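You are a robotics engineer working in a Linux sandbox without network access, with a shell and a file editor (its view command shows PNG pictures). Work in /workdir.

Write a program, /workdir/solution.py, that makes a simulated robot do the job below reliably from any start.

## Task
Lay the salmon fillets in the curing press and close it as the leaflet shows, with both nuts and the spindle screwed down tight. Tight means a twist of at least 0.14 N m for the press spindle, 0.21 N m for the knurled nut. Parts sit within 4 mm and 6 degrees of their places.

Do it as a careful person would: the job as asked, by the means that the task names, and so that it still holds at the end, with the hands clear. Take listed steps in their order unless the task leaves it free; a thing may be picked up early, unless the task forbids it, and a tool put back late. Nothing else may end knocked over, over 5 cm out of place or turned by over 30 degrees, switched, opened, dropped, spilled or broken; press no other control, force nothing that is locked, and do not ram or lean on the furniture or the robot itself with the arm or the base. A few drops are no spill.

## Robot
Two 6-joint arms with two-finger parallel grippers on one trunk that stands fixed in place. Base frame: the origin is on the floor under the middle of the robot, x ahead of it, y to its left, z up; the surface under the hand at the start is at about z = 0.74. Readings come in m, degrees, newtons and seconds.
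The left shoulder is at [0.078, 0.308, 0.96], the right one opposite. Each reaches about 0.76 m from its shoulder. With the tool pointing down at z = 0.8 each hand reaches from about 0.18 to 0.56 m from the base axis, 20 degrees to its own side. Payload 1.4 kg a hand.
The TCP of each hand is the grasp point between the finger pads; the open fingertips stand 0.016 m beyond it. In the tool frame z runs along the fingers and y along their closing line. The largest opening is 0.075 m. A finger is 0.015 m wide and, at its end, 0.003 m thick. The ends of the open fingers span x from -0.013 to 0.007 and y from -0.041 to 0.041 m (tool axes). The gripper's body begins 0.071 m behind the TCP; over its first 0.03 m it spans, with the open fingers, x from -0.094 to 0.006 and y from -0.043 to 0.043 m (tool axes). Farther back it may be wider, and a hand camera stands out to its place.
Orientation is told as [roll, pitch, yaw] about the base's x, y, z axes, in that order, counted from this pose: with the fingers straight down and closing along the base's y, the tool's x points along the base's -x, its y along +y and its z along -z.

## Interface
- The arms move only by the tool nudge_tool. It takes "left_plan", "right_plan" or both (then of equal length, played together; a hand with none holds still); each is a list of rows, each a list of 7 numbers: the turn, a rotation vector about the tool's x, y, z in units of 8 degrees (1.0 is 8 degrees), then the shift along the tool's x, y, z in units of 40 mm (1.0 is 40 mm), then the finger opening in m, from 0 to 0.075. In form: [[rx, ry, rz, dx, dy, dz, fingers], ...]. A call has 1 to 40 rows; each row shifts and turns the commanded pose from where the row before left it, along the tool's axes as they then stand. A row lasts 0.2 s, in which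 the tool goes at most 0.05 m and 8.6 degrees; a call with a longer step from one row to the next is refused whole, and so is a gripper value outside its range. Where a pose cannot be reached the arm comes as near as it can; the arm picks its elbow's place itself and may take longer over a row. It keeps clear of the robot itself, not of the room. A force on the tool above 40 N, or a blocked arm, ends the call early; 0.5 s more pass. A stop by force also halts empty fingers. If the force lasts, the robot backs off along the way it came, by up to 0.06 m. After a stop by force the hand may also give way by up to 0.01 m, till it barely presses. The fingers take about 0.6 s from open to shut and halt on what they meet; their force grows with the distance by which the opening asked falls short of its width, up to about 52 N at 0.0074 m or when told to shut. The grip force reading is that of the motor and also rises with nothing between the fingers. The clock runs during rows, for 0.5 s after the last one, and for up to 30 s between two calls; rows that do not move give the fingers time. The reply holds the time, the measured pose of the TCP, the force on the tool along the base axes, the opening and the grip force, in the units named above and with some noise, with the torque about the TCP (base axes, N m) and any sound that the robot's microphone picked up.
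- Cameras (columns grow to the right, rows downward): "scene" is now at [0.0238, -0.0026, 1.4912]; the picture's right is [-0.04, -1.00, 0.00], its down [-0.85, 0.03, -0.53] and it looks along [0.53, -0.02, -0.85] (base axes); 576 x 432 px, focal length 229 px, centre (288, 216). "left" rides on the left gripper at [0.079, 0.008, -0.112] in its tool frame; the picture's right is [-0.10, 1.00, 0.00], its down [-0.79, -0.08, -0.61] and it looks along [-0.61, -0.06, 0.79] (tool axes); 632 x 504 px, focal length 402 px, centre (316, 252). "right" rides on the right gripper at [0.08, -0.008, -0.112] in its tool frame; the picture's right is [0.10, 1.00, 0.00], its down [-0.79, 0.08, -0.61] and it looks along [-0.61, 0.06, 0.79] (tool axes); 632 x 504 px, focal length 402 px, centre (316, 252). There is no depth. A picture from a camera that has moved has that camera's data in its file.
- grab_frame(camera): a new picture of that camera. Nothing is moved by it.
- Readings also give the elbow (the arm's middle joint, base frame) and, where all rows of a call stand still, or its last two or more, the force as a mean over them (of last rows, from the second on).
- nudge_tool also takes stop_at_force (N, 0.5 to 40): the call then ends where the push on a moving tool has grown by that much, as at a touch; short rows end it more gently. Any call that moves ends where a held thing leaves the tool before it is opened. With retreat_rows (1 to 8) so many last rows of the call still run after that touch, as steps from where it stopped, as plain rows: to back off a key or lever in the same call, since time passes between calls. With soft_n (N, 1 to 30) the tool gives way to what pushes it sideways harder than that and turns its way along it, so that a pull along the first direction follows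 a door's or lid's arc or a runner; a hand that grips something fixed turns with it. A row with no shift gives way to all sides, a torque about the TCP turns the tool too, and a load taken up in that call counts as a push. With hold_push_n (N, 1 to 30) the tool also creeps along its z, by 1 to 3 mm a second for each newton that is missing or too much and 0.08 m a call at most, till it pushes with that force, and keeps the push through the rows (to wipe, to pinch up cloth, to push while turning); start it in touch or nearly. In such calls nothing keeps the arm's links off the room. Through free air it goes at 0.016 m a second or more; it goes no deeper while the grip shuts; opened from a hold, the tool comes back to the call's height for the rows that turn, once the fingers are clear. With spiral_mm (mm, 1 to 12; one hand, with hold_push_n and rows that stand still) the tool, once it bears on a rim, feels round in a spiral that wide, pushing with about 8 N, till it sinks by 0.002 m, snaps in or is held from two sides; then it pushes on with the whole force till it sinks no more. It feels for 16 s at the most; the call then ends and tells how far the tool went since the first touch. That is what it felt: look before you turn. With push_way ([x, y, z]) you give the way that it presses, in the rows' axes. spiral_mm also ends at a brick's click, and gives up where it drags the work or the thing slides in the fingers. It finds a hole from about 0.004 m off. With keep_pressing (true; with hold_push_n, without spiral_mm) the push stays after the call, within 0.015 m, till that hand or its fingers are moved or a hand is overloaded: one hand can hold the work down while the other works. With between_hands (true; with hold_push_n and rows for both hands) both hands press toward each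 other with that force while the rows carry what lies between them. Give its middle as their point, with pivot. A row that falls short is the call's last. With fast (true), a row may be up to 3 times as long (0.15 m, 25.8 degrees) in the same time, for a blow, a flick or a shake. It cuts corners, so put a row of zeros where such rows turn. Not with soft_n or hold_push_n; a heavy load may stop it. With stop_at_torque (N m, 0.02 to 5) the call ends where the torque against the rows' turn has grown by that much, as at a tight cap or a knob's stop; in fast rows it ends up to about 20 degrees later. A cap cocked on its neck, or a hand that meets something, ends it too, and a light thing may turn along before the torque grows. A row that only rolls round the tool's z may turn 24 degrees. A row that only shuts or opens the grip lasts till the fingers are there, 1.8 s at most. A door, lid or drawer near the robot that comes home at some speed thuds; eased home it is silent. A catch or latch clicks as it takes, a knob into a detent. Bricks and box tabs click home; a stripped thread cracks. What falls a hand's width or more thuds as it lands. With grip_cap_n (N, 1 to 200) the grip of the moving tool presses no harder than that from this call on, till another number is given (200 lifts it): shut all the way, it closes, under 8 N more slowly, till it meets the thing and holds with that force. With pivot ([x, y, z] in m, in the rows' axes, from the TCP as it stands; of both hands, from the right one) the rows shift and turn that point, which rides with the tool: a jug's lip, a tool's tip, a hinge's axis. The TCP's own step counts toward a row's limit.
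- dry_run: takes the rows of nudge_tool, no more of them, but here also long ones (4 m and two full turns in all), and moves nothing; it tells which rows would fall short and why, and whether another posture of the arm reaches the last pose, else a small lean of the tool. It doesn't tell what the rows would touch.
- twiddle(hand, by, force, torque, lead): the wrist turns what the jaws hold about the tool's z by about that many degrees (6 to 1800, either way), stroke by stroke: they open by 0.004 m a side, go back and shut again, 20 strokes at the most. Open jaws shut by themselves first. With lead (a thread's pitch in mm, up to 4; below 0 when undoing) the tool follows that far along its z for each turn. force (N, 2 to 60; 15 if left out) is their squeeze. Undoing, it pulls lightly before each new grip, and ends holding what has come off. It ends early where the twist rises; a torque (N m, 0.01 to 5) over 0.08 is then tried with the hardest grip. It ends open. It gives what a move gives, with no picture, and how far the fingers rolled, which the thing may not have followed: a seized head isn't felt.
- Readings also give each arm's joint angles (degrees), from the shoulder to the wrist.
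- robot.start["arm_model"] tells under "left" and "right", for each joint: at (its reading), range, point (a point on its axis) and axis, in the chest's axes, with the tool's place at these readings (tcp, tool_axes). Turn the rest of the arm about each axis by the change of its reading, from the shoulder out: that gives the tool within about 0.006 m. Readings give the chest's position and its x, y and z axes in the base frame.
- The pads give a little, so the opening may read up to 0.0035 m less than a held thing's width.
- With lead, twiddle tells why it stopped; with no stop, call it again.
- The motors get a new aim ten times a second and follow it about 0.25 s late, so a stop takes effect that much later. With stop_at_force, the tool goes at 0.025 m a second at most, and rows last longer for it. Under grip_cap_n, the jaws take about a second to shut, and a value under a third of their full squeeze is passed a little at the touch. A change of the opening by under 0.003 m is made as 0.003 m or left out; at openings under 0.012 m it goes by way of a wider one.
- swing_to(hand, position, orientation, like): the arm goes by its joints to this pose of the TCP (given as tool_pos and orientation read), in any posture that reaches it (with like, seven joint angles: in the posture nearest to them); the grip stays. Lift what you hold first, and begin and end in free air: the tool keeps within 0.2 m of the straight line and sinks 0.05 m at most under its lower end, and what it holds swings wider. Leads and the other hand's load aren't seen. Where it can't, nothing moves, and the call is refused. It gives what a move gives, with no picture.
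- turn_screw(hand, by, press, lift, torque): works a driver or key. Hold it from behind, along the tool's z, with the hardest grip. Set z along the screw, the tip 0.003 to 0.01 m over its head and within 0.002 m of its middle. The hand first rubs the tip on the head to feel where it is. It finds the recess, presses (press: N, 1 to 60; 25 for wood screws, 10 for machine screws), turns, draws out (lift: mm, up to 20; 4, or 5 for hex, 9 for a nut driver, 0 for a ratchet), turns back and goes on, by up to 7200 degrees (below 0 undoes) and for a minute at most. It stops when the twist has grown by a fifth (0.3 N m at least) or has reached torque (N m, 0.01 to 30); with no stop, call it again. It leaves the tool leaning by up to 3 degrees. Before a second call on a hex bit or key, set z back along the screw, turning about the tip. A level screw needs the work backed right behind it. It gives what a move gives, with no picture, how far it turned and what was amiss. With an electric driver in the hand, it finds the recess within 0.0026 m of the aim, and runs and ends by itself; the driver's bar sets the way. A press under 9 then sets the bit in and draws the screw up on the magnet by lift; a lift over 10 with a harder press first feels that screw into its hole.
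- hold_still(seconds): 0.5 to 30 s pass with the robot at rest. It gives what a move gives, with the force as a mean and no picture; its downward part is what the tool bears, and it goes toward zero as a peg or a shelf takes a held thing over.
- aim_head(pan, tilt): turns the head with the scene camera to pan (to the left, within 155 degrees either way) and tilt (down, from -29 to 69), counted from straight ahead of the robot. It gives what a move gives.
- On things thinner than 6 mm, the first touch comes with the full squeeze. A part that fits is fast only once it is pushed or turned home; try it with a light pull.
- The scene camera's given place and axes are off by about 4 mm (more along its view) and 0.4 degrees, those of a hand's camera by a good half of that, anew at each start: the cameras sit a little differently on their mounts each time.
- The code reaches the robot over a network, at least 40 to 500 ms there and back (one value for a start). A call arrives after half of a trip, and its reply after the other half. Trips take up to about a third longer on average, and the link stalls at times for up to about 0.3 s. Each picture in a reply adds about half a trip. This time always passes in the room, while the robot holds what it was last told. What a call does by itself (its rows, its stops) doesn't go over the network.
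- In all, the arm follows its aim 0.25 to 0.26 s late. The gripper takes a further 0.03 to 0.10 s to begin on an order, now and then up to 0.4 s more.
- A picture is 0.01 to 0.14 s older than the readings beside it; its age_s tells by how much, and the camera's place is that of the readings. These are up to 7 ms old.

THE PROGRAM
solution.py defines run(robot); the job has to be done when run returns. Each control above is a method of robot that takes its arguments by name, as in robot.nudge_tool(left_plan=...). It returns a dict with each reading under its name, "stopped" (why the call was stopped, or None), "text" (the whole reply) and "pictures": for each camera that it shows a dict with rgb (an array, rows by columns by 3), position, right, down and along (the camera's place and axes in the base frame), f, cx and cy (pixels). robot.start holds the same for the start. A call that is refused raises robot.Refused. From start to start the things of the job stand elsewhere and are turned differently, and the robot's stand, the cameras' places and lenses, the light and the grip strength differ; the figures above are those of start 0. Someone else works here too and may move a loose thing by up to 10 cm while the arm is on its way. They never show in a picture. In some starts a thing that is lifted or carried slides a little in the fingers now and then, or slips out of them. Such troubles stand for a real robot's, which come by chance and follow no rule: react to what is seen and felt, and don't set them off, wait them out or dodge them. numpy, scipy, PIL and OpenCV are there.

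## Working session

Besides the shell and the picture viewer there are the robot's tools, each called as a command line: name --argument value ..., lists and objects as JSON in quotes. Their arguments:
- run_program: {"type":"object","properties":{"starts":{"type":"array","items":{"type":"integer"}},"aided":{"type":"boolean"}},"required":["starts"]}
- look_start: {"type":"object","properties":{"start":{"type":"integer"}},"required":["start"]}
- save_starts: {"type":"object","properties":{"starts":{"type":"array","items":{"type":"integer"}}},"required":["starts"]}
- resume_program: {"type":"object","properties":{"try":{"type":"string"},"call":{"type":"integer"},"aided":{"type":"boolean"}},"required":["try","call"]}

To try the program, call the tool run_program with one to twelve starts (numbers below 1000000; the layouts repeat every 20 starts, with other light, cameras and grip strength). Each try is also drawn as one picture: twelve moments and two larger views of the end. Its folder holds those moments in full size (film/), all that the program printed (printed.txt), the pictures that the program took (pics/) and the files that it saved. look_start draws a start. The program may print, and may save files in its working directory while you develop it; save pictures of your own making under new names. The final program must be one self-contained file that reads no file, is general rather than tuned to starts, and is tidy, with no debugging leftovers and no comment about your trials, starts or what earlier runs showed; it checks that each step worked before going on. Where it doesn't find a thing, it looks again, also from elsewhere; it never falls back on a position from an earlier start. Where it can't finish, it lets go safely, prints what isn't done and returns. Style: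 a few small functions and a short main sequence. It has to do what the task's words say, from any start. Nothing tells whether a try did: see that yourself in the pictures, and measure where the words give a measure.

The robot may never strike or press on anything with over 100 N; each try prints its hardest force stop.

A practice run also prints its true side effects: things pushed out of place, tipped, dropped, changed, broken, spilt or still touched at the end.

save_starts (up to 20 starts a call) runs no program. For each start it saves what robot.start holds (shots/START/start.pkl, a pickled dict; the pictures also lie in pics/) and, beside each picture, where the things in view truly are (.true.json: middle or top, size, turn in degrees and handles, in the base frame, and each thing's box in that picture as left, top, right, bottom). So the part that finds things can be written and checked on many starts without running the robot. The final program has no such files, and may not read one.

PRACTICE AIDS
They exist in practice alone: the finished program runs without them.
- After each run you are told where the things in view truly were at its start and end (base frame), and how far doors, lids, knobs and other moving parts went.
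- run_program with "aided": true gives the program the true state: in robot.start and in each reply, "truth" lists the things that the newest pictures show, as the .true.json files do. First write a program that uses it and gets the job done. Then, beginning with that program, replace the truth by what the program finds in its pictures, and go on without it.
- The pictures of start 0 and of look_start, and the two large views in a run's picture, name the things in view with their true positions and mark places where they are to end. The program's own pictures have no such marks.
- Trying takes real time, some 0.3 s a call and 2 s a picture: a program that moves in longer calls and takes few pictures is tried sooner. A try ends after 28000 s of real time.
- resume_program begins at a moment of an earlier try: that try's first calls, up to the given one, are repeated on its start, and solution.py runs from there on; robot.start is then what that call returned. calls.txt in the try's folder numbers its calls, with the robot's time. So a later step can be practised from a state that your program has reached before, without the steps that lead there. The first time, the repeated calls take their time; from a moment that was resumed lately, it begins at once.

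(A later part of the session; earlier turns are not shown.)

```bash
cd /workdir && cat src/a_geom.py src/b_see.py
```

```text
"""Packs the curing press as its leaflet shows and screws it down.

Every part has a small solid model. Its outline is fitted in the pictures, and one Kalman filter keeps the
parts' poses together with the arms' own errors. Grips and paths are chosen by reach and clearance.
Poses are 4x4 matrices in the base frame, lengths are metres (mm in the tables) and angles degrees.
"""
import collections
import contextlib
import copy
import functools
import itertools

import cv2
import numpy as np
from numpy.linalg import inv, norm, solve
from scipy.spatial.transform import Rotation

TABLE = .74
UP = np.array([0, 0, 1.])
DOWNWARD = np.diag([-1., 1., -1., 1.])


class Trouble(Exception):
    """A step did not work."""


# ---------------------------------------------------------------- poses

def frame(R=np.eye(3), p=(0, 0, 0)):
    T = np.eye(4)
    T[:3, :3], T[:3, 3] = R, p
    return T


def shift(x=0., y=0., z=0.):
    return frame(p=(x, y, z))


def spin(axis, degrees):
    T = np.eye(4)
    i, j = {'x': (1, 2), 'y': (2, 0), 'z': (0, 1)}[axis]
    T[i, i] = T[j, j] = np.cos(np.radians(degrees))
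    T[j, i] = np.sin(np.radians(degrees))
    T[i, j] = -T[j, i]
    return T


def twist(x):
    """The pose for a shift x[:3] and a rotation vector x[3:] in radians."""
    return frame(cv2.Rodrigues(np.array(x[3:], float))[0], x[:3])


def untwist(T):
    return np.r_[T[:3, 3], Rotation.from_matrix(T[:3, :3]).as_rotvec()]


def adjoint(T):
    R = T[:3, :3]
    return np.block([[R, np.cross(T[:3, 3], R.T).T], [0 * R, R]])


def apply(T, points):
    return np.asarray(points) @ T[:3, :3].T + T[:3, 3]


def heading(v):
    return np.degrees(np.arctan2(v[1], v[0]))


def wrap(degrees, period=360):
    return (degrees + period / 2) % period - period / 2


def lean(T):
    return np.degrees(np.arccos(np.clip(T[2, 2], -1, 1)))


def level(T, z):
    """T set flat at the height z."""
    return shift(T[0, 3], T[1, 3], z) @ spin('z', heading(T[:3, 0]))


def between(A, B, steps):
    """Even steps from A, left out, to B."""
    x = untwist(inv(A) @ B)
    return [A @ twist(x * i / steps) for i in range(1, steps + 1)]


def hand_pose(p, azimuth, tilt, roll=0.):
    """The tool at p, leaning from straight down by tilt toward the azimuth, and rolled about itself."""
    return shift(*p) @ spin('z', azimuth) @ spin('y', -tilt) @ spin('z', roll) @ DOWNWARD


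def spread(mm, degrees):
    """Standard deviations of a pose."""
    return np.r_[np.ones(3) * mm / 1000, np.radians(np.ones(3) * degrees)]


# ---------------------------------------------------------------- models of the parts

Piece = collections.namedtuple('Piece', 'size marks rounding')


def slab(a, b, z0, z1, marks, r=0., x=0., y=0., rounding=0.):
    """An a by b prism with corners rounded by r and rims by the rounding. Its marks: s solid, t top rim,
    b bottom rim, v sides, h rim of a hole, o only the outline shows, k six lobes."""
    return Piece(np.array([x, y, a / 2, b / 2, r, z0, z1]) / 1000, marks, rounding / 1000)


def drum(d, z0, z1, marks, x=0., rounding=0., y=0.):
    return slab(d, d, z0, z1, marks, d / 2, x, y, rounding)


def contour(x, y, a, b, r):
    arc = np.linspace(0, np.pi / 2, 8 if r else 1)
    corners = np.array([[1, 1], [-1, 1], [-1, -1], [1, -1]]) * [a - r, b - r] + [x, y]
    points = np.vstack([c + r * np.c_[np.cos(arc + k * np.pi / 2), np.sin(arc + k * np.pi / 2)]
                        for k, c in enumerate(corners)])
    return points[norm(points - np.roll(points, 1, 0), axis=1) > 1e-6]


def edges_of(size, marks, radius):
    """Rows of point, direction, the two faces' normals, whether it shows only as an outline, and its radius."""
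    x, y, a, b, r, z0, z1 = size
    ring = contour(x, y, a - radius, b - radius, r - radius)
    if 'k' in marks:
        ring *= 1 + .07 * np.cos(6 * np.arctan2(ring[:, 1:], ring[:, :1]))
    z0, z1 = z0 + radius, z1 - radius
    sides = np.roll(ring, -1, 0) - ring
    normals = np.c_[sides[:, 1], -sides[:, 0], 0 * sides[:, 0]] / norm(sides, axis=1)[:, None]
    lines = []
    for p, side, n, before in zip(ring, sides, normals, np.roll(normals, 1, 0)):
        if 't' in marks or 'h' in marks:
            lines.append((np.r_[p, z1], np.r_[side, 0], UP, UP if 'h' in marks else n, 'o' in marks))
        if 'b' in marks:
            lines.append((np.r_[p, z0], np.r_[side, 0], -UP, n, 'o' in marks))
        if 'v' in marks:
            lines.append((np.r_[p, z0], UP * (z1 - z0), before, n, r > 0))
    return [np.r_[p + d * (i + .5) / count, d / norm(d), n1, n2, smooth, radius]
            for p, d, n1, n2, smooth in lines for count in [max(1, round(norm(d) / .002))] for i in range(count)]


def faces_of(size):
    """The planes that bound a solid, with a sphere round it."""
    x, y, a, b, r, z0, z1 = size
    angles = np.arange(0, 2 * np.pi, np.pi / (10 if r else 2))
    n = np.c_[np.cos(angles), np.sin(angles), 0 * angles]
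    offsets = n[:, :2] @ [x, y] + abs(n[:, :2]) @ [a - r, b - r] + r
    return (np.vstack([n, UP, -UP]), np.r_[offsets, z1, -z0],
            np.array([x, y, (z0 + z1) / 2]), norm([a, b, (z1 - z0) / 2]))


def skin_of(size, step):
    """Points on a solid's top, bottom and sides."""
    x, y, a, b, r, z0, z1 = size
    axes = [np.linspace(lo, hi, 2 + int((hi - lo) / step)) for lo, hi in ((-a, a), (-b, b), (z0, z1))]
    points = np.array(list(itertools.product(*axes)))
    points = points[(abs(points[:, 0]) == a) | (abs(points[:, 1]) == b) | np.isin(points[:, 2], (z0, z1))]
    core = np.clip(points[:, :2], [r - a, r - b], [a - r, b - r])
    out = points[:, :2] - core
    points[:, :2] = core + out * np.minimum(1, r / (norm(out, axis=1, keepdims=True) + 1e-9)) + [x, y]
    return points


class Kind:
    """A sort of part: its colour, its model and how rough that is (mm), the turn after which it looks the
    same (0 if round), and the ways in which it can lie on the table."""

    def __init__(self, name, colour, pieces, period=180, rough=.15, rests=(np.eye(4),)):
        self.name, self.colour, self.period, self.rough, self.rests = name, colour, period, rough, rests
        self.body, self.bears = pieces[0].size, pieces[0].size[2] > .04
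        self.edges = np.array([row for piece in pieces for row in edges_of(*piece)])
        self.solids = np.array([piece.size for piece in pieces if 's' in piece.marks])
        self.faces = [faces_of(size) for size in self.solids]
        self.radius = max(norm(centre) + r for _, _, centre, r in self.faces)
        self.skin = np.vstack([skin_of(size, max(.01, self.radius / 15)) for size in self.solids])
        self.box = (self.skin.max(0) + self.skin.min(0)) / 2, np.ptp(self.skin, axis=0) / 2

    def stances(self):
        """The poses in which it may lie at a spot."""
        step = np.clip(.7 / self.radius, 4, 15)
        return [spin('z', turn) @ rest for rest in self.rests
                for turn in np.arange(0, 360 if lean(rest) else self.period or 1, step)
                if self is not LEAFLET or abs(wrap(turn)) < 15]

    def distance(self, points):
        """Signed distance of points in the part's frame from the part."""
        x, y, a, b, r, z0, z1 = self.solids.T[:, :, None]
        dx, dy = abs(points[:, 0] - x) - a + r, abs(points[:, 1] - y) - b + r
        flat = np.hypot(np.maximum(dx, 0), np.maximum(dy, 0)) + np.minimum(np.maximum(dx, dy), 0) - r
        dz = np.maximum(points[:, 2] - z1, z0 - points[:, 2])
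        return (np.hypot(np.maximum(flat, 0), np.maximum(dz, 0)) + np.minimum(np.maximum(flat, dz), 0)).min(0)

    def hides(self, eye, points):
        """Which points the part hides from the eye, all in the part's frame."""
        hidden = np.zeros(len(points), bool)
        length = norm(points - eye, axis=1)
        rays = (points - eye) / length[:, None]
        for normals, offsets, centre, radius in self.faces:
            k = np.flatnonzero(norm(centre - eye) ** 2 - (rays @ (centre - eye)) ** 2 < radius ** 2)
            slope = rays[k] @ normals.T + 1e-12
            t = (offsets - .0003 - normals @ eye) / slope
            enter, leave = np.where(slope < 0, t, 0).max(1), np.where(slope > 0, t, 9).min(1)
            hidden[k] |= enter < np.minimum(leave, length[k] - .0005)
        return hidden


ENDS = (-1, 1)
STUD_X = 118
BASE = Kind('press base', 'wood', [
    slab(280, 150, 3.6, 24, 'stbv', 2.4, rounding=2.4),
    *(drum(17.9, 24, 128.2, 'stbv', s * STUD_X) for s in ENDS),
    *(drum(7.7, 128.2, 163, 'sv', s * STUD_X) for s in ENDS),
    *(drum(7.3, 24, 28, 'sbv', s * x, y=y) for s in ENDS for x, y in ((97.4, 0), (60, 64.5), (60, -64.5)))])
DISH = Kind('curing dish', 'blue', [
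    slab(184, 118, 5, 35.5, 'tv', 10), slab(180, 113.2, 0, 35.6, 'h', 8.3), slab(180, 114, 0, 4, 's', 9),
    *(slab(170, 2.4, 2, 35.5, 's', y=s * 57.5) for s in ENDS),
    *(slab(2.4, 104, 2, 35.5, 's', x=s * 90.5) for s in ENDS)], rough=.6)
RACK = Kind('drain rack', 'white', [
    slab(172.2, 106.3, 0, 8.3, 'st'), *(slab(5, 79.4, 0, 8.3, 'h', x=16 * i) for i in range(-4, 5)),
    *(slab(3, 32, 8.3, 58, 'stv', x=s * 84) for s in ENDS)])
SACHET = Kind('juniper sachet', 'linen', [slab(70, 22.3, -.3, 18.3, 'stbvo', 7.8, rounding=7.8)], rough=.4)
FILLET = Kind('salmon fillet', 'salmon', [slab(93, 47.7, -.2, 26.6, 'stbvo', 2.7, rounding=2.7)], rough=.6)
LEMON = Kind('lemon slice', 'yellow', [drum(41.7, .3, 9.7, 'stbv')], 0, .25)
CUCUMBER = Kind('cucumber slice', 'green', [drum(40.9, .3, 9.8, 'stbv')], 0, .25)
PLATE = Kind('press plate', 'white', [slab(156, 103.8, .6, 7.4, 'stbv'), drum(27, 7.4, 25.9, 'stbv')])
CAP = Kind('thrust cap', 'steel', [drum(37.3, .2, 14.1, 'stbv')], 0)
BEAM = Kind('press beam', 'wood', [
    slab(272, 38.1, .4, 20, 'stbv'), drum(12.5, 0, 20, 'h'), *(drum(9, 0, 20, 'h', s * STUD_X) for s in ENDS)])
COLLAR = Kind('collar', 'red', [drum(27.7, 1, 8.9, 'stbv'), drum(8.8, 0, 8.9, 'h')], 0, .25)
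NUT = Kind('knurled nut', 'brass', [drum(29.6, 5.1, 16.1, 'stbv'), drum(8.1, 0, 16.1, 'h'), drum(16, 0, 5, 's')], 0)
LYING = shift(-.06, 0, .0058) @ spin('y', 74)
SPINDLE = Kind('press spindle', 'black', [
    drum(45, 60.2, 74, 'stbvok'), drum(21.3, 50.3, 60.2, 'sbvo'), drum(11, 0, 50.3, 'sbvo')], 60, .4, (LYING, np.eye(4)))
BLOCK = Kind('spindle block', 'wood', [slab(60, 60, 0, 33.8, 'stbv'), drum(13.3, 0, 33.8, 'h')], 90, .3)
BOARD = Kind('cutting board', 'blue salmon yellow green', [slab(260, 125, 0, 8, 'st', 3)], rough=1.2)
LEAFLET = Kind('leaflet', 'white', [slab(297, 420, -4, 0, 'st', x=148.5)], 360, 6, (shift(z=.004) @ spin('y', -60),))


# ---------------------------------------------------------------- what is believed, and how surely

class Belief:
    """The joint covariance of everything that is estimated. Each node corrects itself by a slice of the state."""

    def __init__(self):
        self.nodes, self.cov = [], np.zeros((0, 0))

    def add(self, node, sigma):
        node.at = np.arange(len(sigma)) + len(self.cov)
        self.cov = np.pad(self.cov, (0, len(sigma)))
        self.nodes.append(node)
        self.loosen(node.at, sigma)

    def loosen(self, at, sigma, keep=0.):
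        """Keeps only a share of what is known about these states."""
        self.cov[at] *= keep
        self.cov[:, at] *= keep
        self.cov[at, at] += (1 - keep ** 2) * np.square(sigma)

    def reset(self, node, sigma, axes=np.eye(3)):
        """Forgets what was known of a pose; its doubt is now sigma along these axes."""
        self.loosen(node.at, np.zeros(6))
        A = adjoint(frame(axes))
        self.cov[np.ix_(node.at, node.at)] = A @ np.diag(sigma ** 2) @ A.T

    def widen(self, node, sigma):
        self.cov[node.at, node.at] += sigma ** 2

    def fuse(self, H, info, evidence):
        gain = self.cov @ H.T @ inv(np.eye(6) + info @ H @ self.cov @ H.T)
        step = gain @ evidence
        for node in self.nodes:
            node.correct(step[node.at])
        self.cov -= gain @ info @ H @ self.cov
        self.cov = (self.cov + self.cov.T) / 2


class Thing:
    """A part. Its place counts from its carrier: the hand that holds it, or the base once it is in the press."""

    def __init__(self, kind, place=shift(z=-1)):
        self.kind, self.place, self.carrier = kind, place, None

    @property
    def held(self):
        return isinstance(self.carrier, Chain)

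    @property
    def pose(self):
        return self.carrier.pose @ self.place if self.carrier else self.place

    def sensitivity(self):
        return adjoint(self.pose)

    def correct(self, step):
        self.place = self.place @ twist(step)


class Head:
    """The scene camera."""
    SIGMA = spread((4, 4, 7), .4)

    def __init__(self, belief):
        self.name, self.error, self.told, self.white = 'scene', np.zeros(6), np.eye(4), None
        belief.add(self, self.SIGMA)

    @property
    def camera(self):
        return self.told @ twist(self.error)

    def take_place(self, told):
        self.told = told

    def sensitivity(self):
        return adjoint(self.camera)

    def correct(self, step):
        self.error += step


# ---------------------------------------------------------------- pictures

# The share of an outline that lies on edges, the error of its pose, and what the picture tells of that error.
Fit = collections.namedtuple('Fit', 'share error info evidence')


class Sight:
    """What the camera of an arm or of the head has in view."""

    def __init__(self, picture, owner):
        self.owner, self.f, self.centre = owner, picture['f'], np.array([picture['cx'], picture['cy']]) - .5
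        self.free = np.pad(np.ones(np.array(picture['rgb'].shape[:2]) - 6, np.uint8), 3)

    def pixels(self, points):
        """Where points in the camera's frame show."""
        return points[..., :2] / np.maximum(points[..., 2:], .01) * self.f + self.centre

    def project(self, points):
        """Where points of the room show."""
        return self.pixels(apply(inv(self.owner.camera), points))

    def sample(self, image, pixels):
        x, y = (np.clip(np.round(pixels[..., i]).astype(int), 0, image.shape[1 - i] - 1) for i in (0, 1))
        return image[y, x]

    def cover(self, points):
        """Masks a convex body, given in the camera's frame."""
        hull = cv2.convexHull(np.round(self.pixels(points)).astype(np.int32))
        cv2.fillConvexPoly(self.free, hull, 0)
        cv2.polylines(self.free, [hull], True, 0, 6)

    def visible(self, points, things):
        """Which points of the room are in plain view."""
        camera = self.owner.camera
        local = apply(inv(camera), points)
        k = np.flatnonzero((local[:, 2] > .03) & (self.sample(self.free, self.pixels(local)) > 0))
        for thing in things:
            if len(k):
                back = inv(thing.pose)
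                k = k[~thing.kind.hides(apply(back, camera[:3, 3]), apply(back, points[k]))]
        return k

    def outline(self, thing, things):
        """The thing's edge points in view and their directions, in its own frame."""
        pose, rows = thing.pose, thing.kind.edges
        C = inv(self.owner.camera) @ pose
        points, along, n1, n2 = (rows[:, i:i + 3] for i in (0, 3, 6, 9))
        rays = inv(C)[:3, 3] - points
        first, second = (rays * n1).sum(1) > 0, (rays * n2).sum(1) > 0
        out = np.where((first == second)[:, None], n1 + n2, np.cross(along, rays))
        out *= (np.sign((out * (n1 + n2)).sum(1)) / (norm(out, axis=1) + 1e-9))[:, None]
        points = points + out * rows[:, 13:]
        k = np.flatnonzero(np.where(rows[:, 12] > 0, first != second, first | second))
        cells = np.round(self.pixels(apply(C, points[k])) / 2.5).astype(int) @ [1, 9999]
        k = k[np.unique(cells, return_index=True)[1]]
        if thing.kind is SPINDLE:
            k = k[~thing.kind.hides(inv(C)[:3, 3], (points + .0025 * out - rays)[k])]
        k = k[self.visible(apply(pose, points[k]), [t for t in things if t is not thing or not rows[0, 12]])]
        return points[k], along[k]

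    def trace(self, points, along, C):
        """Pixels, normals, and how the edges move along their normals as the thing shifts and turns."""
        local = apply(C, points)
        pixels = self.pixels(local)
        tangent = self.pixels(local + 1e-4 * along @ C[:3, :3].T) - pixels
        n = tangent[:, ::-1] * [1, -1] / (norm(tangent, axis=1, keepdims=True) + 1e-9)
        g = self.f / local[:, 2:] * np.c_[n, -(n * local[:, :2]).sum(1) / local[:, 2]] @ C[:3, :3]
        return pixels, n, np.c_[g, np.cross(points, g)]

    def promise(self, thing, things):
        """What a picture from here would tell of the thing's pose."""
        points, along = self.outline(thing, things)
        J = self.trace(points, along, inv(self.owner.camera) @ thing.pose)[2]
        return J.T @ J * self.trust(thing, len(points))

    def trust(self, thing, count):
        """The weight of an outline point. Neighbours err alike, so many of them tell no more than a dozen."""
        blur = thing.kind.rough / 1000 * self.f / norm(thing.pose[:3, 3] - self.owner.camera[:3, 3])
        return 12 / max(count, 40) / (.1 + blur ** 2)


class View(Sight):
    """A picture."""

    def __init__(self, picture, owner):
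        super().__init__(picture, owner)
        self.rgb, self.tints = picture['rgb'], None
        U, _, V = np.linalg.svd(np.c_[picture['right'], picture['down'], picture['along']])
        owner.take_place(frame(U @ V, picture['position']))
        smooth = cv2.GaussianBlur(self.rgb.astype(np.float32) + 25, (0, 0), .8)
        grey = smooth.mean(2, keepdims=True)
        self.image = grey + 2 * (smooth - grey)
        gx, gy = (cv2.Sobel(self.image, cv2.CV_32F, *o, scale=.125) / grey for o in ((1, 0), (0, 1)))
        xx, xy, yy = (gx * gx).mean(2), (gx * gy).mean(2), (gy * gy).mean(2)
        size = np.sqrt(xx + yy) + 1e-6
        self.grain = np.dstack([xx - yy, 2 * xy]) / (size * (size + .03))[..., None]

    def blank(self, image, things):
        """The image with the hand and these things wiped out."""
        image = image * self.free
        for thing in things:
            local = apply(inv(self.owner.camera) @ thing.pose, skin_of(thing.kind.body, .02))
            if (local[:, 2] > .03).any():
                cv2.fillConvexPoly(image, cv2.convexHull(self.pixels(local[local[:, 2] > .03]).round().astype(np.int32)), 0)
        return image

    def edges(self, pixels, n, reach):
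        """The offset along n to the likeliest edge, and its contrast."""
        d = np.arange(-reach - 1, reach + 1.01, .5)
        line = pixels[:, None] + n[:, None] * d[:, None]
        profile = sum(cv2.remap(self.image, (line + o * n[:, None, ::-1] * [1, -1]).astype(np.float32), None,
                                cv2.INTER_LINEAR, borderMode=cv2.BORDER_REPLICATE) for o in (-1, 0, 1))
        slope = np.sqrt(((profile[:, 2:] - profile[:, :-2]) ** 2).mean(2))
        peak = (slope[:, 1:-1] >= slope[:, 2:]) & (slope[:, 1:-1] > slope[:, :-2])
        contrast = peak * slope[:, 1:-1] / profile[:, 2:-2].mean(2)
        i, j = np.arange(len(n)), (np.sqrt(contrast) * np.exp(-(d[2:-2] / reach) ** 2)).argmax(1)
        a, b, c = slope[i, j], slope[i, j + 1], slope[i, j + 2]
        offset = d[j + 2] + .25 * (a - c) / np.minimum(a - 2 * b + c, -1e-9) * peak[i, j]
        return offset, contrast[i, j] * self.sample(self.free, pixels)

    def slide(self, points, along, C, cov, reach):
        """Tries likely poses and shifts in the picture; gives the pixels where the outline lies best on edges."""
        grain = cv2.GaussianBlur(self.grain * self.free[..., None], (0, 0), .8 + reach / 40)
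        grain = np.pad(grain, ((reach, reach), (reach, reach), (0, 0)))
        middle = self.pixels(apply(C, points)).mean(0)
        far = np.hypot(*np.ogrid[-reach:reach + 1, -reach:reach + 1]) / reach
        draws = np.random.default_rng(0).multivariate_normal(np.zeros(6), cov, min(reach, 40), check_valid='ignore')
        best = (-np.inf, None)
        for error in [np.zeros(6), *draws]:
            pixels, n, _ = self.trace(points, along, C @ twist(error))
            pixels += middle - pixels.mean(0)
            k = np.flatnonzero(self.sample(self.free, pixels))[::1 + len(n) // 150]
            score = np.zeros(far.shape)
            for (x, y), (a, b) in zip(np.round(pixels[k]).astype(int), n[k]):
                score += grain[y:y + 2 * reach + 1, x:x + 2 * reach + 1] @ np.float32([a * a - b * b, 2 * a * b])
            score = score / (len(k) + 1) - .06 * far ** 2
            if score.max() > best[0]:
                best = score.max(), pixels + np.unravel_index(score.argmax(), score.shape)[::-1] - reach
        return best[1]

    def refine(self, points, along, C, prior, error, reaches):
        """Draws the outline onto the nearest edges."""
        for reach in reaches:
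            pixels, n, J = self.trace(points, along, C @ twist(error))
            offset, contrast = self.edges(pixels, n, reach)
            weight = np.minimum(contrast / .06, 1) ** 2 / (1 + (offset / (.4 * reach)) ** 2) ** 2
            info = J.T @ (J * weight[:, None])
            evidence = J.T @ (weight * offset) + info @ error
            error = solve(info + prior, evidence)
        return Fit(np.mean(np.minimum(contrast / .03, 1) ** 2 * (abs(offset) < 1.2)), error, info, evidence)

    def fit(self, points, along, C, cov):
        """Fits an outline whose pose C is off by cov, from where it is and from where it slides to."""
        prior, error = inv(cov), np.zeros(6)
        J = self.trace(points, along, C)[2]
        doubt = np.sqrt(((J @ cov) * J).sum(1).max())
        reaches = (8, 8, 6, 5, 4, 3, 3, 2, 2)[0 if doubt > 8 else 3 if doubt > 3 else 5:]
        fits = [self.refine(points, along, C, prior, error, reaches)]
        if doubt > 1.2 and fits[0].share < .93:
            goal = self.slide(points, along, C, cov, int(min(3 * doubt + 2, 90)))
            for _ in range(3):
                pixels, n, J = self.trace(points, along, C @ twist(error))
                error = error + solve(J.T @ J + prior, J.T @ ((goal - pixels) * n).sum(1) - prior @ error)
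            fits.append(self.refine(points, along, C, prior, error, reaches))
        return max(fits, key=lambda fit: fit.share - .003 * fit.error @ prior @ fit.error)
```

```bash
cd /workdir && cat src/c_arm.py src/d_world.py src/e_move.py
```

```text
# ---------------------------------------------------------------- the arms

JOINT_RANGE = np.array([[-148, -88, 2, -88, 2, -118.], [66, 118, 154, 88, 178, 118.]])
MOUNTS = {'left': twist([.08, .0089, -.1116, -.4961, -.5473, 1.6017]),
          'right': twist([.0798, -.0078, -.1115, -.5331, -.4835, 1.4154])}
OPEN = .075
FINGER_Z = np.array([16, 12, 6, 0, -8, -20, -32, -44, -56, -71.])
FINGER_THICK = np.array([2.75, 3.5, 4.5, 5.6, 6.9, 11.2, 16.3, 21.2, 25.8, 30])
FINGER_BACK = np.array([-3, -7.6, -13.4, -18.5, -25.5, -36.3, -47.5, -58, -72, -92])
HAND = [skin_of(piece.size, 1) for piece in (slab(104, 100, -240, -62, '', x=-44), slab(95, 36, -130, -95, '', x=47))]


def finger(width, side):
    """The four corners of each section of a finger, in the tool's frame."""
    inner = .15 + np.maximum(0, -FINGER_Z) * .065
    corners = ((6.8, FINGER_THICK), (6.8, inner), (FINGER_BACK, inner), (FINGER_BACK, .7 * inner + .3 * FINGER_THICK))
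    return np.stack([np.c_[x + 0 * y, side * (y + 500 * width), FINGER_Z] for x, y in corners], 1) / 1000


class Chain:
    """An arm's kinematics, with the errors between what its motors read and where its hand is:
    joint offsets, sag under its weight, a shift and turn of the whole arm, and a rest that fades as it moves."""
    REST = spread(.7, .17)
    SIGMA = np.r_[np.radians([.7, .7, .7, 3, 3, 3]), np.radians([.1, .15, .7, 1]), spread(9, .6), REST]

    def __init__(self, name, belief):
        belief.add(self, self.SIGMA)
        self.belief, self.name, self.side, self.white = belief, name, 1 if name == 'left' else -1, None
        self.error, self.mount = np.zeros(len(self.SIGMA)), MOUNTS[name]
        self.shoulder = np.array([.06, .3 * self.side, .96])
        self.q, self.width = np.zeros(6), OPEN

    def links(self, q):
        s = self.side
        steps = (shift(*self.shoulder) @ spin('z', -s * q[0]), shift(.02) @ spin('y', q[1]),
                 shift(z=.264) @ spin('y', q[2] - 90), shift(.245, 0, .06) @ spin('y', q[3] - 90),
                 shift(z=-.074) @ spin('x', s * (q[4] - 90)), spin('z', s * q[5]), shift(-.044, 0, -.1663) @ DOWNWARD)
        return np.array(list(itertools.accumulate(steps, np.matmul)))

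    def axes(self, links):
        """Each joint's motion as a twist about the origin, in columns."""
        a = links[range(6), :3, [2, 1, 1, 1, 0, 2]] * np.array([-1, 1, 1, 1, 1, 1])[:, None]
        a[[0, 4, 5]] *= self.side
        return np.c_[np.cross(links[:6, :3, 3], a), a].T

    def solve(self, T):
        """The joint angles that read as T, and the reach to spare."""
        wrist = apply(T, [-.044, 0, -.1663]) - self.shoulder
        azimuth = heading(wrist)
        M = spin('z', -azimuth) @ T @ DOWNWARD
        pitch, yaw, roll = np.arctan2(M[0, 2], M[2, 2]), -np.arcsin(M[1, 2]), np.arctan2(M[1, 0], M[1, 1])
        out, up = norm(wrist[:2]) - .02 + .074 * np.sin(pitch), wrist[2] + .074 * np.cos(pitch)
        upper, fore, span = .264, np.hypot(.245, .06), np.hypot(out, up)
        bend = np.arccos(np.clip((span ** 2 - upper ** 2 - fore ** 2) / (2 * upper * fore), -1, 1))
        q1 = np.arctan2(out, up) - np.arctan2(fore * np.sin(bend), upper + fore * np.cos(bend))
        q2 = bend + np.arctan2(.06, .245)
        q = np.degrees([0, q1, q2, pitch + np.pi - q1 - q2, np.pi / 2 + self.side * yaw, self.side * roll])
        q[0] = -self.side * azimuth
        return q, upper + fore - span

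    def weight(self, q):
        """The torque of the arm's weight on the shoulder, elbow and first two wrist joints."""
        links = self.links(q)
        p = links[:, :3, 3]
        centres = np.array([(p[1] + p[2]) / 2, (p[2] + p[3]) / 2, (p[3] + p[4]) / 2, p[4] * .55 + p[6] * .45])
        forces = np.outer([1.3, 1, .45, 1.1], -9.8 * UP)
        loads = np.cumsum(np.c_[forces, np.cross(centres, forces)][::-1], 0)[::-1]
        return (self.axes(links)[:, 1:5].T * loads).sum(1)

    def slack(self, q):
        return np.degrees(self.error[:6] + np.r_[0, self.error[6:10] * self.weight(q), 0])

    def stance(self):
        return shift(*self.shoulder) @ twist(self.error[10:16]) @ shift(*-self.shoulder)

    def true_pose(self, q):
        return self.stance() @ self.links(q + self.slack(q))[6] @ twist(self.error[16:])

    def joints(self, T):
        """The readings at which the tool truly is at T, or None if it cannot get there."""
        q, spare = self.solve(inv(self.stance()) @ T @ twist(-self.error[16:]))
        if spare < .002:
            return None
        q = q - self.slack(q - np.degrees(self.error[:6]))
        return q if q[2] > 22 and (q > JOINT_RANGE[0] + 2).all() and (q < JOINT_RANGE[1] - 2).all() else None

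    @property
    def tool(self):
        return self.true_pose(self.q)

    pose = tool

    @property
    def camera(self):
        return self.tool @ self.mount

    def take_place(self, told):
        self.q = self.solve(told @ inv(MOUNTS[self.name]))[0]

    def sensitivity(self):
        axes = self.axes(self.links(self.q + self.slack(self.q)))
        return np.c_[axes, axes[:, 1:5] * self.weight(self.q), adjoint(shift(*self.shoulder)), adjoint(self.tool)]

    def correct(self, step):
        self.error += step

    def mask_hand(self, view):
        bodies = [np.vstack(pair) for side in ENDS for f in [finger(self.width, side)] for pair in zip(f, f[1:])]
        if view.owner is self:
            half = max(.046, self.width / 2 + .03)
            bodies.append([(.006, side * half, z) for side in ENDS for z in (-.0615, -.13)])
        else:
            bodies += HAND
        for body in bodies:
            points = apply(inv(view.owner.camera) @ self.tool, body)
            if points[:, 2].min() > .015:
                view.cover(points)

    def find_mount(self, view):
        """Where the camera truly sits, from the open fingers in its picture."""
        lines = [line for side in ENDS for f in [finger(OPEN, side)] for line in (f[:-1, 0], f[1:-2, 2], f[0, :2])]
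        points = np.array([a + (b - a) * t for line in lines for a, b in zip(line, line[1:]) for t in np.arange(.06, 1, .125)])
        along = np.repeat([(b - a) / norm(b - a) for line in lines for a, b in zip(line, line[1:])], 8, 0)
        C = inv(MOUNTS[self.name])
        k = view.pixels(apply(C, points))[:, 1] < 365
        A = adjoint(MOUNTS[self.name])
        fit = view.fit(points[k], along[k], C, A @ np.diag(spread(2.2, .1) ** 2) @ A.T)
        self.mount = inv(C @ twist(fit.error))
        return fit.share


# ---------------------------------------------------------------- finding and following the parts

# Mean and spread of log(R/G), log(B/G) and log(G), counted from the table's grey.
COLOURS = {
    'table': ((0, -.01, -.1), (.03, .05, .3)), 'wood': ((.19, -.34, 0), (.05, .09, .35)),
    'blue': ((-.27, .6, -.5), (.15, .25, .5)), 'white': ((.015, -.07, .38), (.04, .05, .16)),
    'salmon': ((.7, -.78, -.35), (.2, .22, .4)), 'yellow': ((.1, -.8, .25), (.06, .25, .22)),
    'green': ((-.14, -.63, .2), (.09, .2, .45)), 'linen': ((.06, -.16, .15), (.04, .05, .17)),
    'red': ((.95, -.1, -.8), (.3, .2, .5)), 'black': ((0, -.05, -1.4), (.1, .12, .45)),
    'brass': ((.3, -1.05, -.35), (.12, .3, .45)), 'steel': ((.05, -.11, -.35), (.04, .07, .3))}
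SLOPES = np.array([(s * np.cos(a), s * np.sin(a)) for s in np.arange(0, .45, .03) for a in np.arange(24) * np.pi / 12])


class World:
    """The parts as far as they are known, and a grid of places on the table."""

    def __init__(self):
        self.belief, self.things, self.rim = Belief(), [], None
        self.grid = np.array([(x, y, TABLE) for x in np.arange(.2, .92, .004) for y in np.arange(-.7, .7, .004)])

    def of(self, kind):
        return [thing for thing in self.things if thing.kind is kind]

    def add(self, kind):
        thing = Thing(kind)
        self.belief.add(thing, np.ones(6))
        return thing

    def forget(self, thing):
        self.things = [other for other in self.things if other is not thing]

    def find_table(self, view):
        """Cuts the grid down to the table's top."""
        grey = view.sample(self.tint(view, 'table'), view.project(self.grid)) > .5
        grey = cv2.erode(grey.reshape(len(np.unique(self.grid[:, 0])), -1).astype(np.uint8), np.ones((3, 3)))
        _, labels, stats, _ = cv2.connectedComponentsWithStats(grey)
        large = 1 + np.flatnonzero(stats[1:, cv2.CC_STAT_AREA] > .1 * stats[1:, cv2.CC_STAT_AREA].max())
        box = cv2.boxPoints(cv2.minAreaRect(cv2.findNonZero(np.isin(labels, large).astype(np.uint8))))
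        self.grid = self.grid[cv2.fillConvexPoly(0 * grey, box.round().astype(np.int32), 1).ravel() > 0]
        self.rim = cv2.convexHull(np.float32(self.grid[:, :2]))

    def ground(self, points, without=None):
        """The height of whatever lies topmost at these places."""
        z = np.full(len(points), TABLE)
        for thing in self.things:
            if thing is not without and not thing.held and thing.kind.bears and lean(thing.pose) < 5:
                local = apply(inv(thing.pose), points)
                for x, y, a, b, _, _, top in thing.kind.solids[thing.kind.solids[:, 2:4].min(1) > .015]:
                    inside = (abs(local[:, 0] - x) < a) & (abs(local[:, 1] - y) < b)
                    z[inside] = np.maximum(z[inside], thing.pose[2, 3] + top)
        return z

    def rested(self, thing, T):
        """The pose that the thing takes when it is let down at T, and whether the ground there is uneven."""
        if lean(T) > 45 or thing.kind.radius > .08:
            return T, False
        foot = apply(level(T, 0), skin_of(thing.kind.body * [1, 1, 1, 1, 1, 0, 0], .003))
        ground = self.ground(foot, thing)
        heights = (ground - SLOPES @ (foot - T[:3, 3])[:, :2].T).max(1)
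        best = np.argmin(heights + .002 * norm(SLOPES, axis=1))
        tipped = twist([0, 0, 0, SLOPES[best, 1], -SLOPES[best, 0], 0])
        return shift(T[0, 3], T[1, 3], heights[best]) @ tipped @ spin('z', heading(T[:3, 0])), np.ptp(ground) > .003

    def lay(self, thing, T, mm, degrees):
        """Takes the thing to be lying at about T."""
        pose, uneven = self.rested(thing, T)
        z, tilt = (1.5, 6) if uneven else (1, 2) if lean(T) > 45 else (.5 if pose[2, 3] > TABLE + .002 else .2, .25)
        self.hand_over(thing, None, pose, spread((mm, mm, z), (tilt, tilt, degrees)))
        if thing.kind is SPINDLE:
            self.belief.cov[thing.at[5], thing.at[5]] = .1

    def hand_over(self, thing, carrier, pose, sigma):
        """The thing is now at this pose, give or take sigma along the room's axes, and moves with the carrier."""
        thing.place, thing.carrier = inv(carrier.pose) @ pose if carrier else pose, carrier
        self.belief.reset(thing, sigma, pose[:3, :3].T)

    def attach(self, thing, arm, site):
        """The thing is now between the fingers, which draw the site to their middle and square it up."""
        held = inv(arm.tool) @ thing.pose @ site
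        turn = np.cross(held[:3, 1], [0, 1, 0])
        held = shift(held[0, 3], 0, held[2, 3]) @ twist([0, 0, 0, *turn]) @ frame(held[:3, :3])
        self.hand_over(thing, arm, arm.tool @ held @ inv(site), spread(.5, .6))
        self.unsettle(thing, 1 + 15 * norm(turn), 1.5)

    def unrest(self, thing, mm, degrees):
        """The covariance of a slide and turn: about the pads if the thing is held, else on its ground."""
        if thing.held:
            A = adjoint(inv(thing.place) @ shift(z=.008))
            sigma = spread((mm, mm / 4, mm), (degrees / 4, degrees, degrees / 4))
        else:
            A, tip = adjoint(frame(thing.pose[:3, :3].T)), .4 * (thing.kind in SITES and thing.pose[2, 3] > TABLE + .002)
            sigma = spread((mm, mm, mm * tip), np.array([tip, tip, 1]) * degrees / max(1, thing.kind.radius / .06))
        return A @ np.diag(sigma ** 2) @ A.T

    def unsettle(self, thing, mm, degrees):
        self.belief.cov[np.ix_(thing.at, thing.at)] += self.unrest(thing, mm, degrees)

    def coupling(self, observer, thing):
        """How the thing's pose, counted from a camera's bearer or from another thing, depends on the state."""
        H = np.zeros((6, len(self.belief.cov)))
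        A = adjoint(inv(thing.pose))
        H[:, thing.at] = np.eye(6)
        H[:, observer.at] -= A @ observer.sensitivity()
        if thing.carrier:
            H[:, thing.carrier.at] += A @ thing.carrier.sensitivity()
        return H

    def tint(self, view, colour):
        """Each pixel's likelihood of having that colour."""
        if view.tints is None:
            shade = np.log(cv2.GaussianBlur(view.rgb, (0, 0), .5).astype(np.float32) + 8)
            shade = shade @ np.float32([[1, 0, 0], [-1, -1, 1], [0, 1, 0]])
            bare = self.grid[::23][(abs(self.grid[::23, :2] - [.56, 0]) < [.24, .45]).all(1)]
            bare = bare[view.visible(bare, self.things)]
            if view.owner.white is None or len(bare) > 250:
                view.owner.white = np.median(view.sample(shade, view.project(bare)), 0)
            odds = {name: (1 + (((shade - view.owner.white - np.float32(mean)) / np.float32(sd)) ** 2).sum(2) / 6) ** -5
                    for name, (mean, sd) in COLOURS.items()}
            total = sum(odds.values()) + .003
            view.tints = {name: p / total for name, p in odds.items()}
        return sum(view.tints[name] for name in colour.split())

    def match(self, view, thing, outline, doubt=0):
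        """Fits the thing's outline in the view. Gives how well it fits and the update called for."""
        H, C = self.coupling(view.owner, thing), inv(view.owner.camera) @ thing.pose
        fit = view.fit(*outline, C, H @ self.belief.cov @ H.T + np.diag(spread(.1, .05) ** 2) + doubt)
        floor = np.diag((thing.kind.rough / 1500 / np.repeat([1, thing.kind.radius], 3)) ** 2)
        weight = inv(np.eye(6) / view.trust(thing, len(outline[0])) + fit.info @ floor)
        return fit.share, (H, weight @ fit.info, weight @ fit.evidence)

    def measure(self, view, thing, least=.55):
        """Updates the belief from the thing's outline. Gives how well that fits, or None if it is hidden.
        The thing is taken to have slid only where that fits clearly better."""
        outline = view.outline(thing, self.things)
        count, slid = len(outline[0]), (0, 0)
        if count < 10:
            return None
        share, update = self.match(view, thing, outline)
        slides = [(3, 6)] + [(7, 18)] * (thing.held or thing.kind is BASE) + [(25, 40)] * bool(thing.kind is BASE and share < .45)
        for slide in slides * (count > 40):
            needed = max(share + .05 + 1 / count ** .5, .62)
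            if needed < .95 and (other := self.match(view, thing, outline, self.unrest(thing, *slide)))[0] > needed:
                (share, update), slid = other, slide
        if share > least:
            self.unsettle(thing, *slid)
            self.belief.fuse(*update)
        return share

    def review(self, view):
        """Measures the things in view, the plainest first. Gives how well each fits."""
        counts = {thing: len(view.outline(thing, self.things)[0]) / thing.kind.rough ** .5 for thing in self.things}
        shares = {thing: self.measure(view, thing) for thing in sorted(counts, key=counts.get)[::-1] if counts[thing]}
        return {thing: share for thing, share in shares.items() if share is not None}

    def places(self, view, thing, near):
        """Poses at which the picture has the thing's colour and not round it, best first."""
        kind = thing.kind
        grid = self.grid if near is None else self.grid[norm(self.grid[:, :2] - near[:2], axis=1) < .14]
        grid = np.c_[grid[:, :2], self.ground(grid, thing)][::1 + 2 * (kind.radius > .08)]
        tint = view.blank(self.tint(view, kind.colour), [
            t for t in self.things if t is not thing and (t.kind.colour in kind.colour or t.kind is LEAFLET)])
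        x, y, a, b, r, z0, z1 = kind.body
        z, gap = (z0 + z1) / 2, .005 + .4 * (z1 - z0)
        inner = np.random.default_rng(0).permutation(skin_of((x, y, .9 * a, .9 * b, .9 * r, z, z), a / 4))[:80]
        ring = skin_of((x, y, a + gap, b + gap, r + gap, z, z), a / 3)
        ring = np.unique(ring[kind.distance(ring) > .9 * gap], axis=0)
        found, stances = [], kind.stances()
        for T in stances:
            def seen(spots, points):
                return view.sample(tint, view.project(spots[:, None] + apply(T, points))).mean(1)
            spots = grid[seen(grid, inner[:6]) > .15]
            score = seen(spots, inner) - seen(spots, ring)
            for _ in range(1 + 6 // len(stances)):
                if score.max(initial=0) > .12:
                    spot = spots[score.argmax()]
                    found.append((score.max(), shift(*spot) @ T))
                    score[norm(spots - spot, axis=1) < .012] = 0
        found.sort(key=lambda item: -item[0])
        return [item for item in found if item[0] > .5 * found[0][0]][:26 if kind is SPINDLE else 7]

    def find(self, view, thing, near=None):
        """Searches the picture for the thing, anywhere or near a place."""
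        before, trials = (thing.place, self.belief.cov.copy()), []
        least = .4 if isinstance(view.owner, Head) else .68
        for score, T in self.places(view, thing, near):
            self.lay(thing, T, 4, 5)
            outline = view.outline(thing, self.things)
            share, update = self.match(view, thing, outline) if len(outline[0]) >= 10 else (0, None)
            if share > least and score + 1.5 * share > 1.2:
                trials.append(((score + 1.5 * share - 1) * len(outline[0]) ** .5, T, update))
        if not trials:
            thing.place, self.belief.cov = before
            return False
        _, T, update = max(trials, key=lambda trial: trial[0])
        self.lay(thing, T, 30, 10)
        self.belief.fuse(*update)
        self.unsettle(thing, 700 * norm(T[:3, 3] - view.owner.camera[:3, 3]) / view.f, 2)
        self.things += [thing] * (thing not in self.things)
        return True


# ---------------------------------------------------------------- moving the arms

class Arm(Chain):
    """An arm that goes to true poses. Its joints stick, so the aim leads each moving joint by its play.
    Rows give only changes, so where the aim stands is learnt from where the arm comes to rest."""
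    PLAY = np.array([.06, .26, .15, .55, .48, .46])
    LARGE = np.array([1, 1, 1, 0, 0, 0])

    def __init__(self, robot, name, belief):
        super().__init__(name, belief)
        self.robot, self.opening, self.load, self.grip, self.other, self.ahead = robot, OPEN, None, None, None, []
        self.home = hand_pose((.22, .48 * self.side, 1.03), 48 * self.side, 10)
        self.sample = robot.start['pictures'][name]
        self.read(robot.start)
        self.aim, self.gain, self.touching = self.q, 1, False

    @property
    def holding(self):
        return self.width > .4 * self.grip.width

    def read(self, reply):
        R = Rotation.from_euler('xyz', reply[f'{self.name}_orientation'], degrees=True).as_matrix()
        self.q = self.solve(frame(R, reply[f'{self.name}_tool_pos']) @ DOWNWARD)[0]
        self.width = reply[f'{self.name}_width']
        self.force, self.torque = (np.array(reply[f'{self.name}_{key}']) for key in ('force', 'wrist_torque'))

    def rows(self, aims):
        poses = [self.links(q)[6] for q in (self.aim, *aims)]
        for A, B in zip(poses, poses[1:]):
            x = untwist(inv(A) @ B)
            steps = [A, *between(A, B, 1 + int(max(norm(x[:3]) / .048, np.degrees(norm(x[3:])) / 8.4)))]
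            for x in (untwist(inv(a) @ b) for a, b in zip(steps, steps[1:])):
                yield np.r_[np.degrees(x[3:]) / 8, x[:3] / .04, self.opening].tolist()

    def send(self, aims, **options):
        """Plays joint aims as rows. Gives why they were stopped, if they were."""
        before, rows = self.q, list(self.rows(aims))
        for first in range(0, len(rows), 40):
            try:
                reply = self.robot.nudge_tool(**{f'{self.name}_plan': rows[first:first + 40]}, **options)
            except self.robot.Refused as refusal:
                reply = dict(self.robot.hold_still(seconds=.5), stopped=str(refusal))
            if stopped := reply['stopped'] or 'short by' in reply['text'] and 'a row fell short':
                break
        self.read(reply)
        self.aim, self.gain = (self.q, 1) if stopped else (aims[-1], self.gain)
        keep = np.exp(-norm(self.q - before) / 40)
        self.error[16:] *= keep
        self.belief.loosen(self.at[16:], self.REST, keep)
        return stopped

    def paced(self, path, step, degrees):
        """Joint aims from here along a path, a step or so many degrees apart."""
        fine, cost = [self.q], [0]
        for goal in path:
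            for q in np.linspace(fine[-1], goal, 2 + int(abs(goal - fine[-1]).max() / 3))[1:]:
                x = untwist(inv(self.links(fine[-1])[6]) @ self.links(q)[6])
                cost.append(cost[-1] + max(norm(x[:3]) / step, np.degrees(norm(x[3:])) / degrees, 1e-6))
                fine.append(q)
        marks = np.linspace(0, cost[-1], int(cost[-1]) + 2)[1:]
        aims, lead, last = [], np.zeros(6), self.q
        for q in np.transpose([np.interp(marks, cost, column) for column in np.transpose(fine)]):
            moved = abs(q - last) > .05
            lead, last = np.where(moved, np.sign(q - last) * self.PLAY, lead), np.where(moved, q, last)
            aims.append(q + lead)
        return aims

    def follow(self, path, step, touch=False, rest=3, degrees=7, **options):
        """Goes along a path of joint angles and comes to rest, in free air or in touch with something,
        which bends the arm."""
        aims = self.paced(path, step, degrees)
        stopped = self.send(aims + aims[-1:] * rest, **options)
        if touch or self.touching:
            self.belief.cov[self.at[16:], self.at[16:]] += (1.5 * self.REST) ** 2
        self.touching = touch
        if stopped:
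            raise Trouble(f'the {self.name} arm was stopped: {stopped}')
        if rest and not touch:
            lag = path[-1] - self.q
            self.aim = self.aim - lag + (1 - self.gain) * np.clip(lag, -self.PLAY - .2, self.PLAY + .2)
            self.gain = max(.15, self.gain / (1 + self.gain))

    def travel(self, legs, opening):
        """Follows the legs of a route; the fingers take their new opening once the first is done."""
        for path, step in legs:
            if path:
                self.follow(path, step, rest=3 * (path[-1] is legs[-1][0][-1]))
            self.opening = opening

    def line(self, *goals):
        """The joint angles along straight lines through these poses."""
        path = [self.joints(T) for A, B in zip((self.tool, *goals), goals) for x in [untwist(inv(A) @ B)]
                for T in between(A, B, 1 + int(max(norm(x[:3]) / .01, norm(x[3:]) / .1)))]
        if path[-1] is None:
            raise Trouble(f'the {self.name} arm cannot reach that far')
        return [q for q in path if q is not None]

    def glide(self, goal, step=.01, touch=False):
        self.follow(self.line(goal), step, touch)

    def slope(self, points):
        """How points of the hand move with the joints (m per degree), in rows of three."""
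        axes = np.radians(self.sensitivity()[:, :6].T)
        return np.vstack([(axes[:, :3] + np.cross(axes[:, 3:], p)).T for p in apply(self.tool, points)])

    def creep(self, point, moves):
        """Shifts a point of the hand, in touch, through small offsets with the large joints alone, which stick least."""
        steps = np.linalg.pinv(self.slope([point]) * self.LARGE, 1e-3)
        self.follow([self.q + steps @ move for move in moves], .003, True)

    def miss(self, goal, points):
        """How far points of the hand are from where they are with the tool at the goal; height counts half."""
        return (apply(goal, points) - apply(self.tool, points)) * [1, 1, .5]

    def trim(self, goal, points, within):
        """Works the miss off by small steps, with the wrist only while the hand's bearing is wrong."""
        for tries in range(4):
            miss, J = self.miss(goal, points), self.slope(points) * np.tile([1, 1, .5], len(points))[:, None]
            large, whole = (solve(K.T @ K + 1e-8 * np.eye(6), K.T @ miss.ravel()) for K in (J * self.LARGE, J))
            left = norm(miss - (J @ large).reshape(-1, 3), axis=1).max()
            if left > within * (1 + .5 * tries) and tries < 3:
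                self.follow(self.line(goal) if abs(whole).max() > 2 else [self.q + whole], .01)
            elif norm((J @ large).reshape(-1, 3).mean(0)) > within * (.9 + .15 * tries):
                self.follow([self.q + large], .01)
            else:
                return

    def jaws(self, opening, **options):
        self.opening = float(min(opening, OPEN))
        self.send([self.aim] * 2, **options)

    def let_go(self, opening):
        """Opens; in touch the aim is first taken back to where the arm is, so that it does not spring."""
        if self.touching:
            self.send([self.q] * 2)
        self.jaws(opening)

    def view(self):
        view = View(self.robot.grab_frame(camera=self.name)['pictures'][self.name], self)
        self.mask_hand(view)
        self.other.mask_hand(view)
        return view
```

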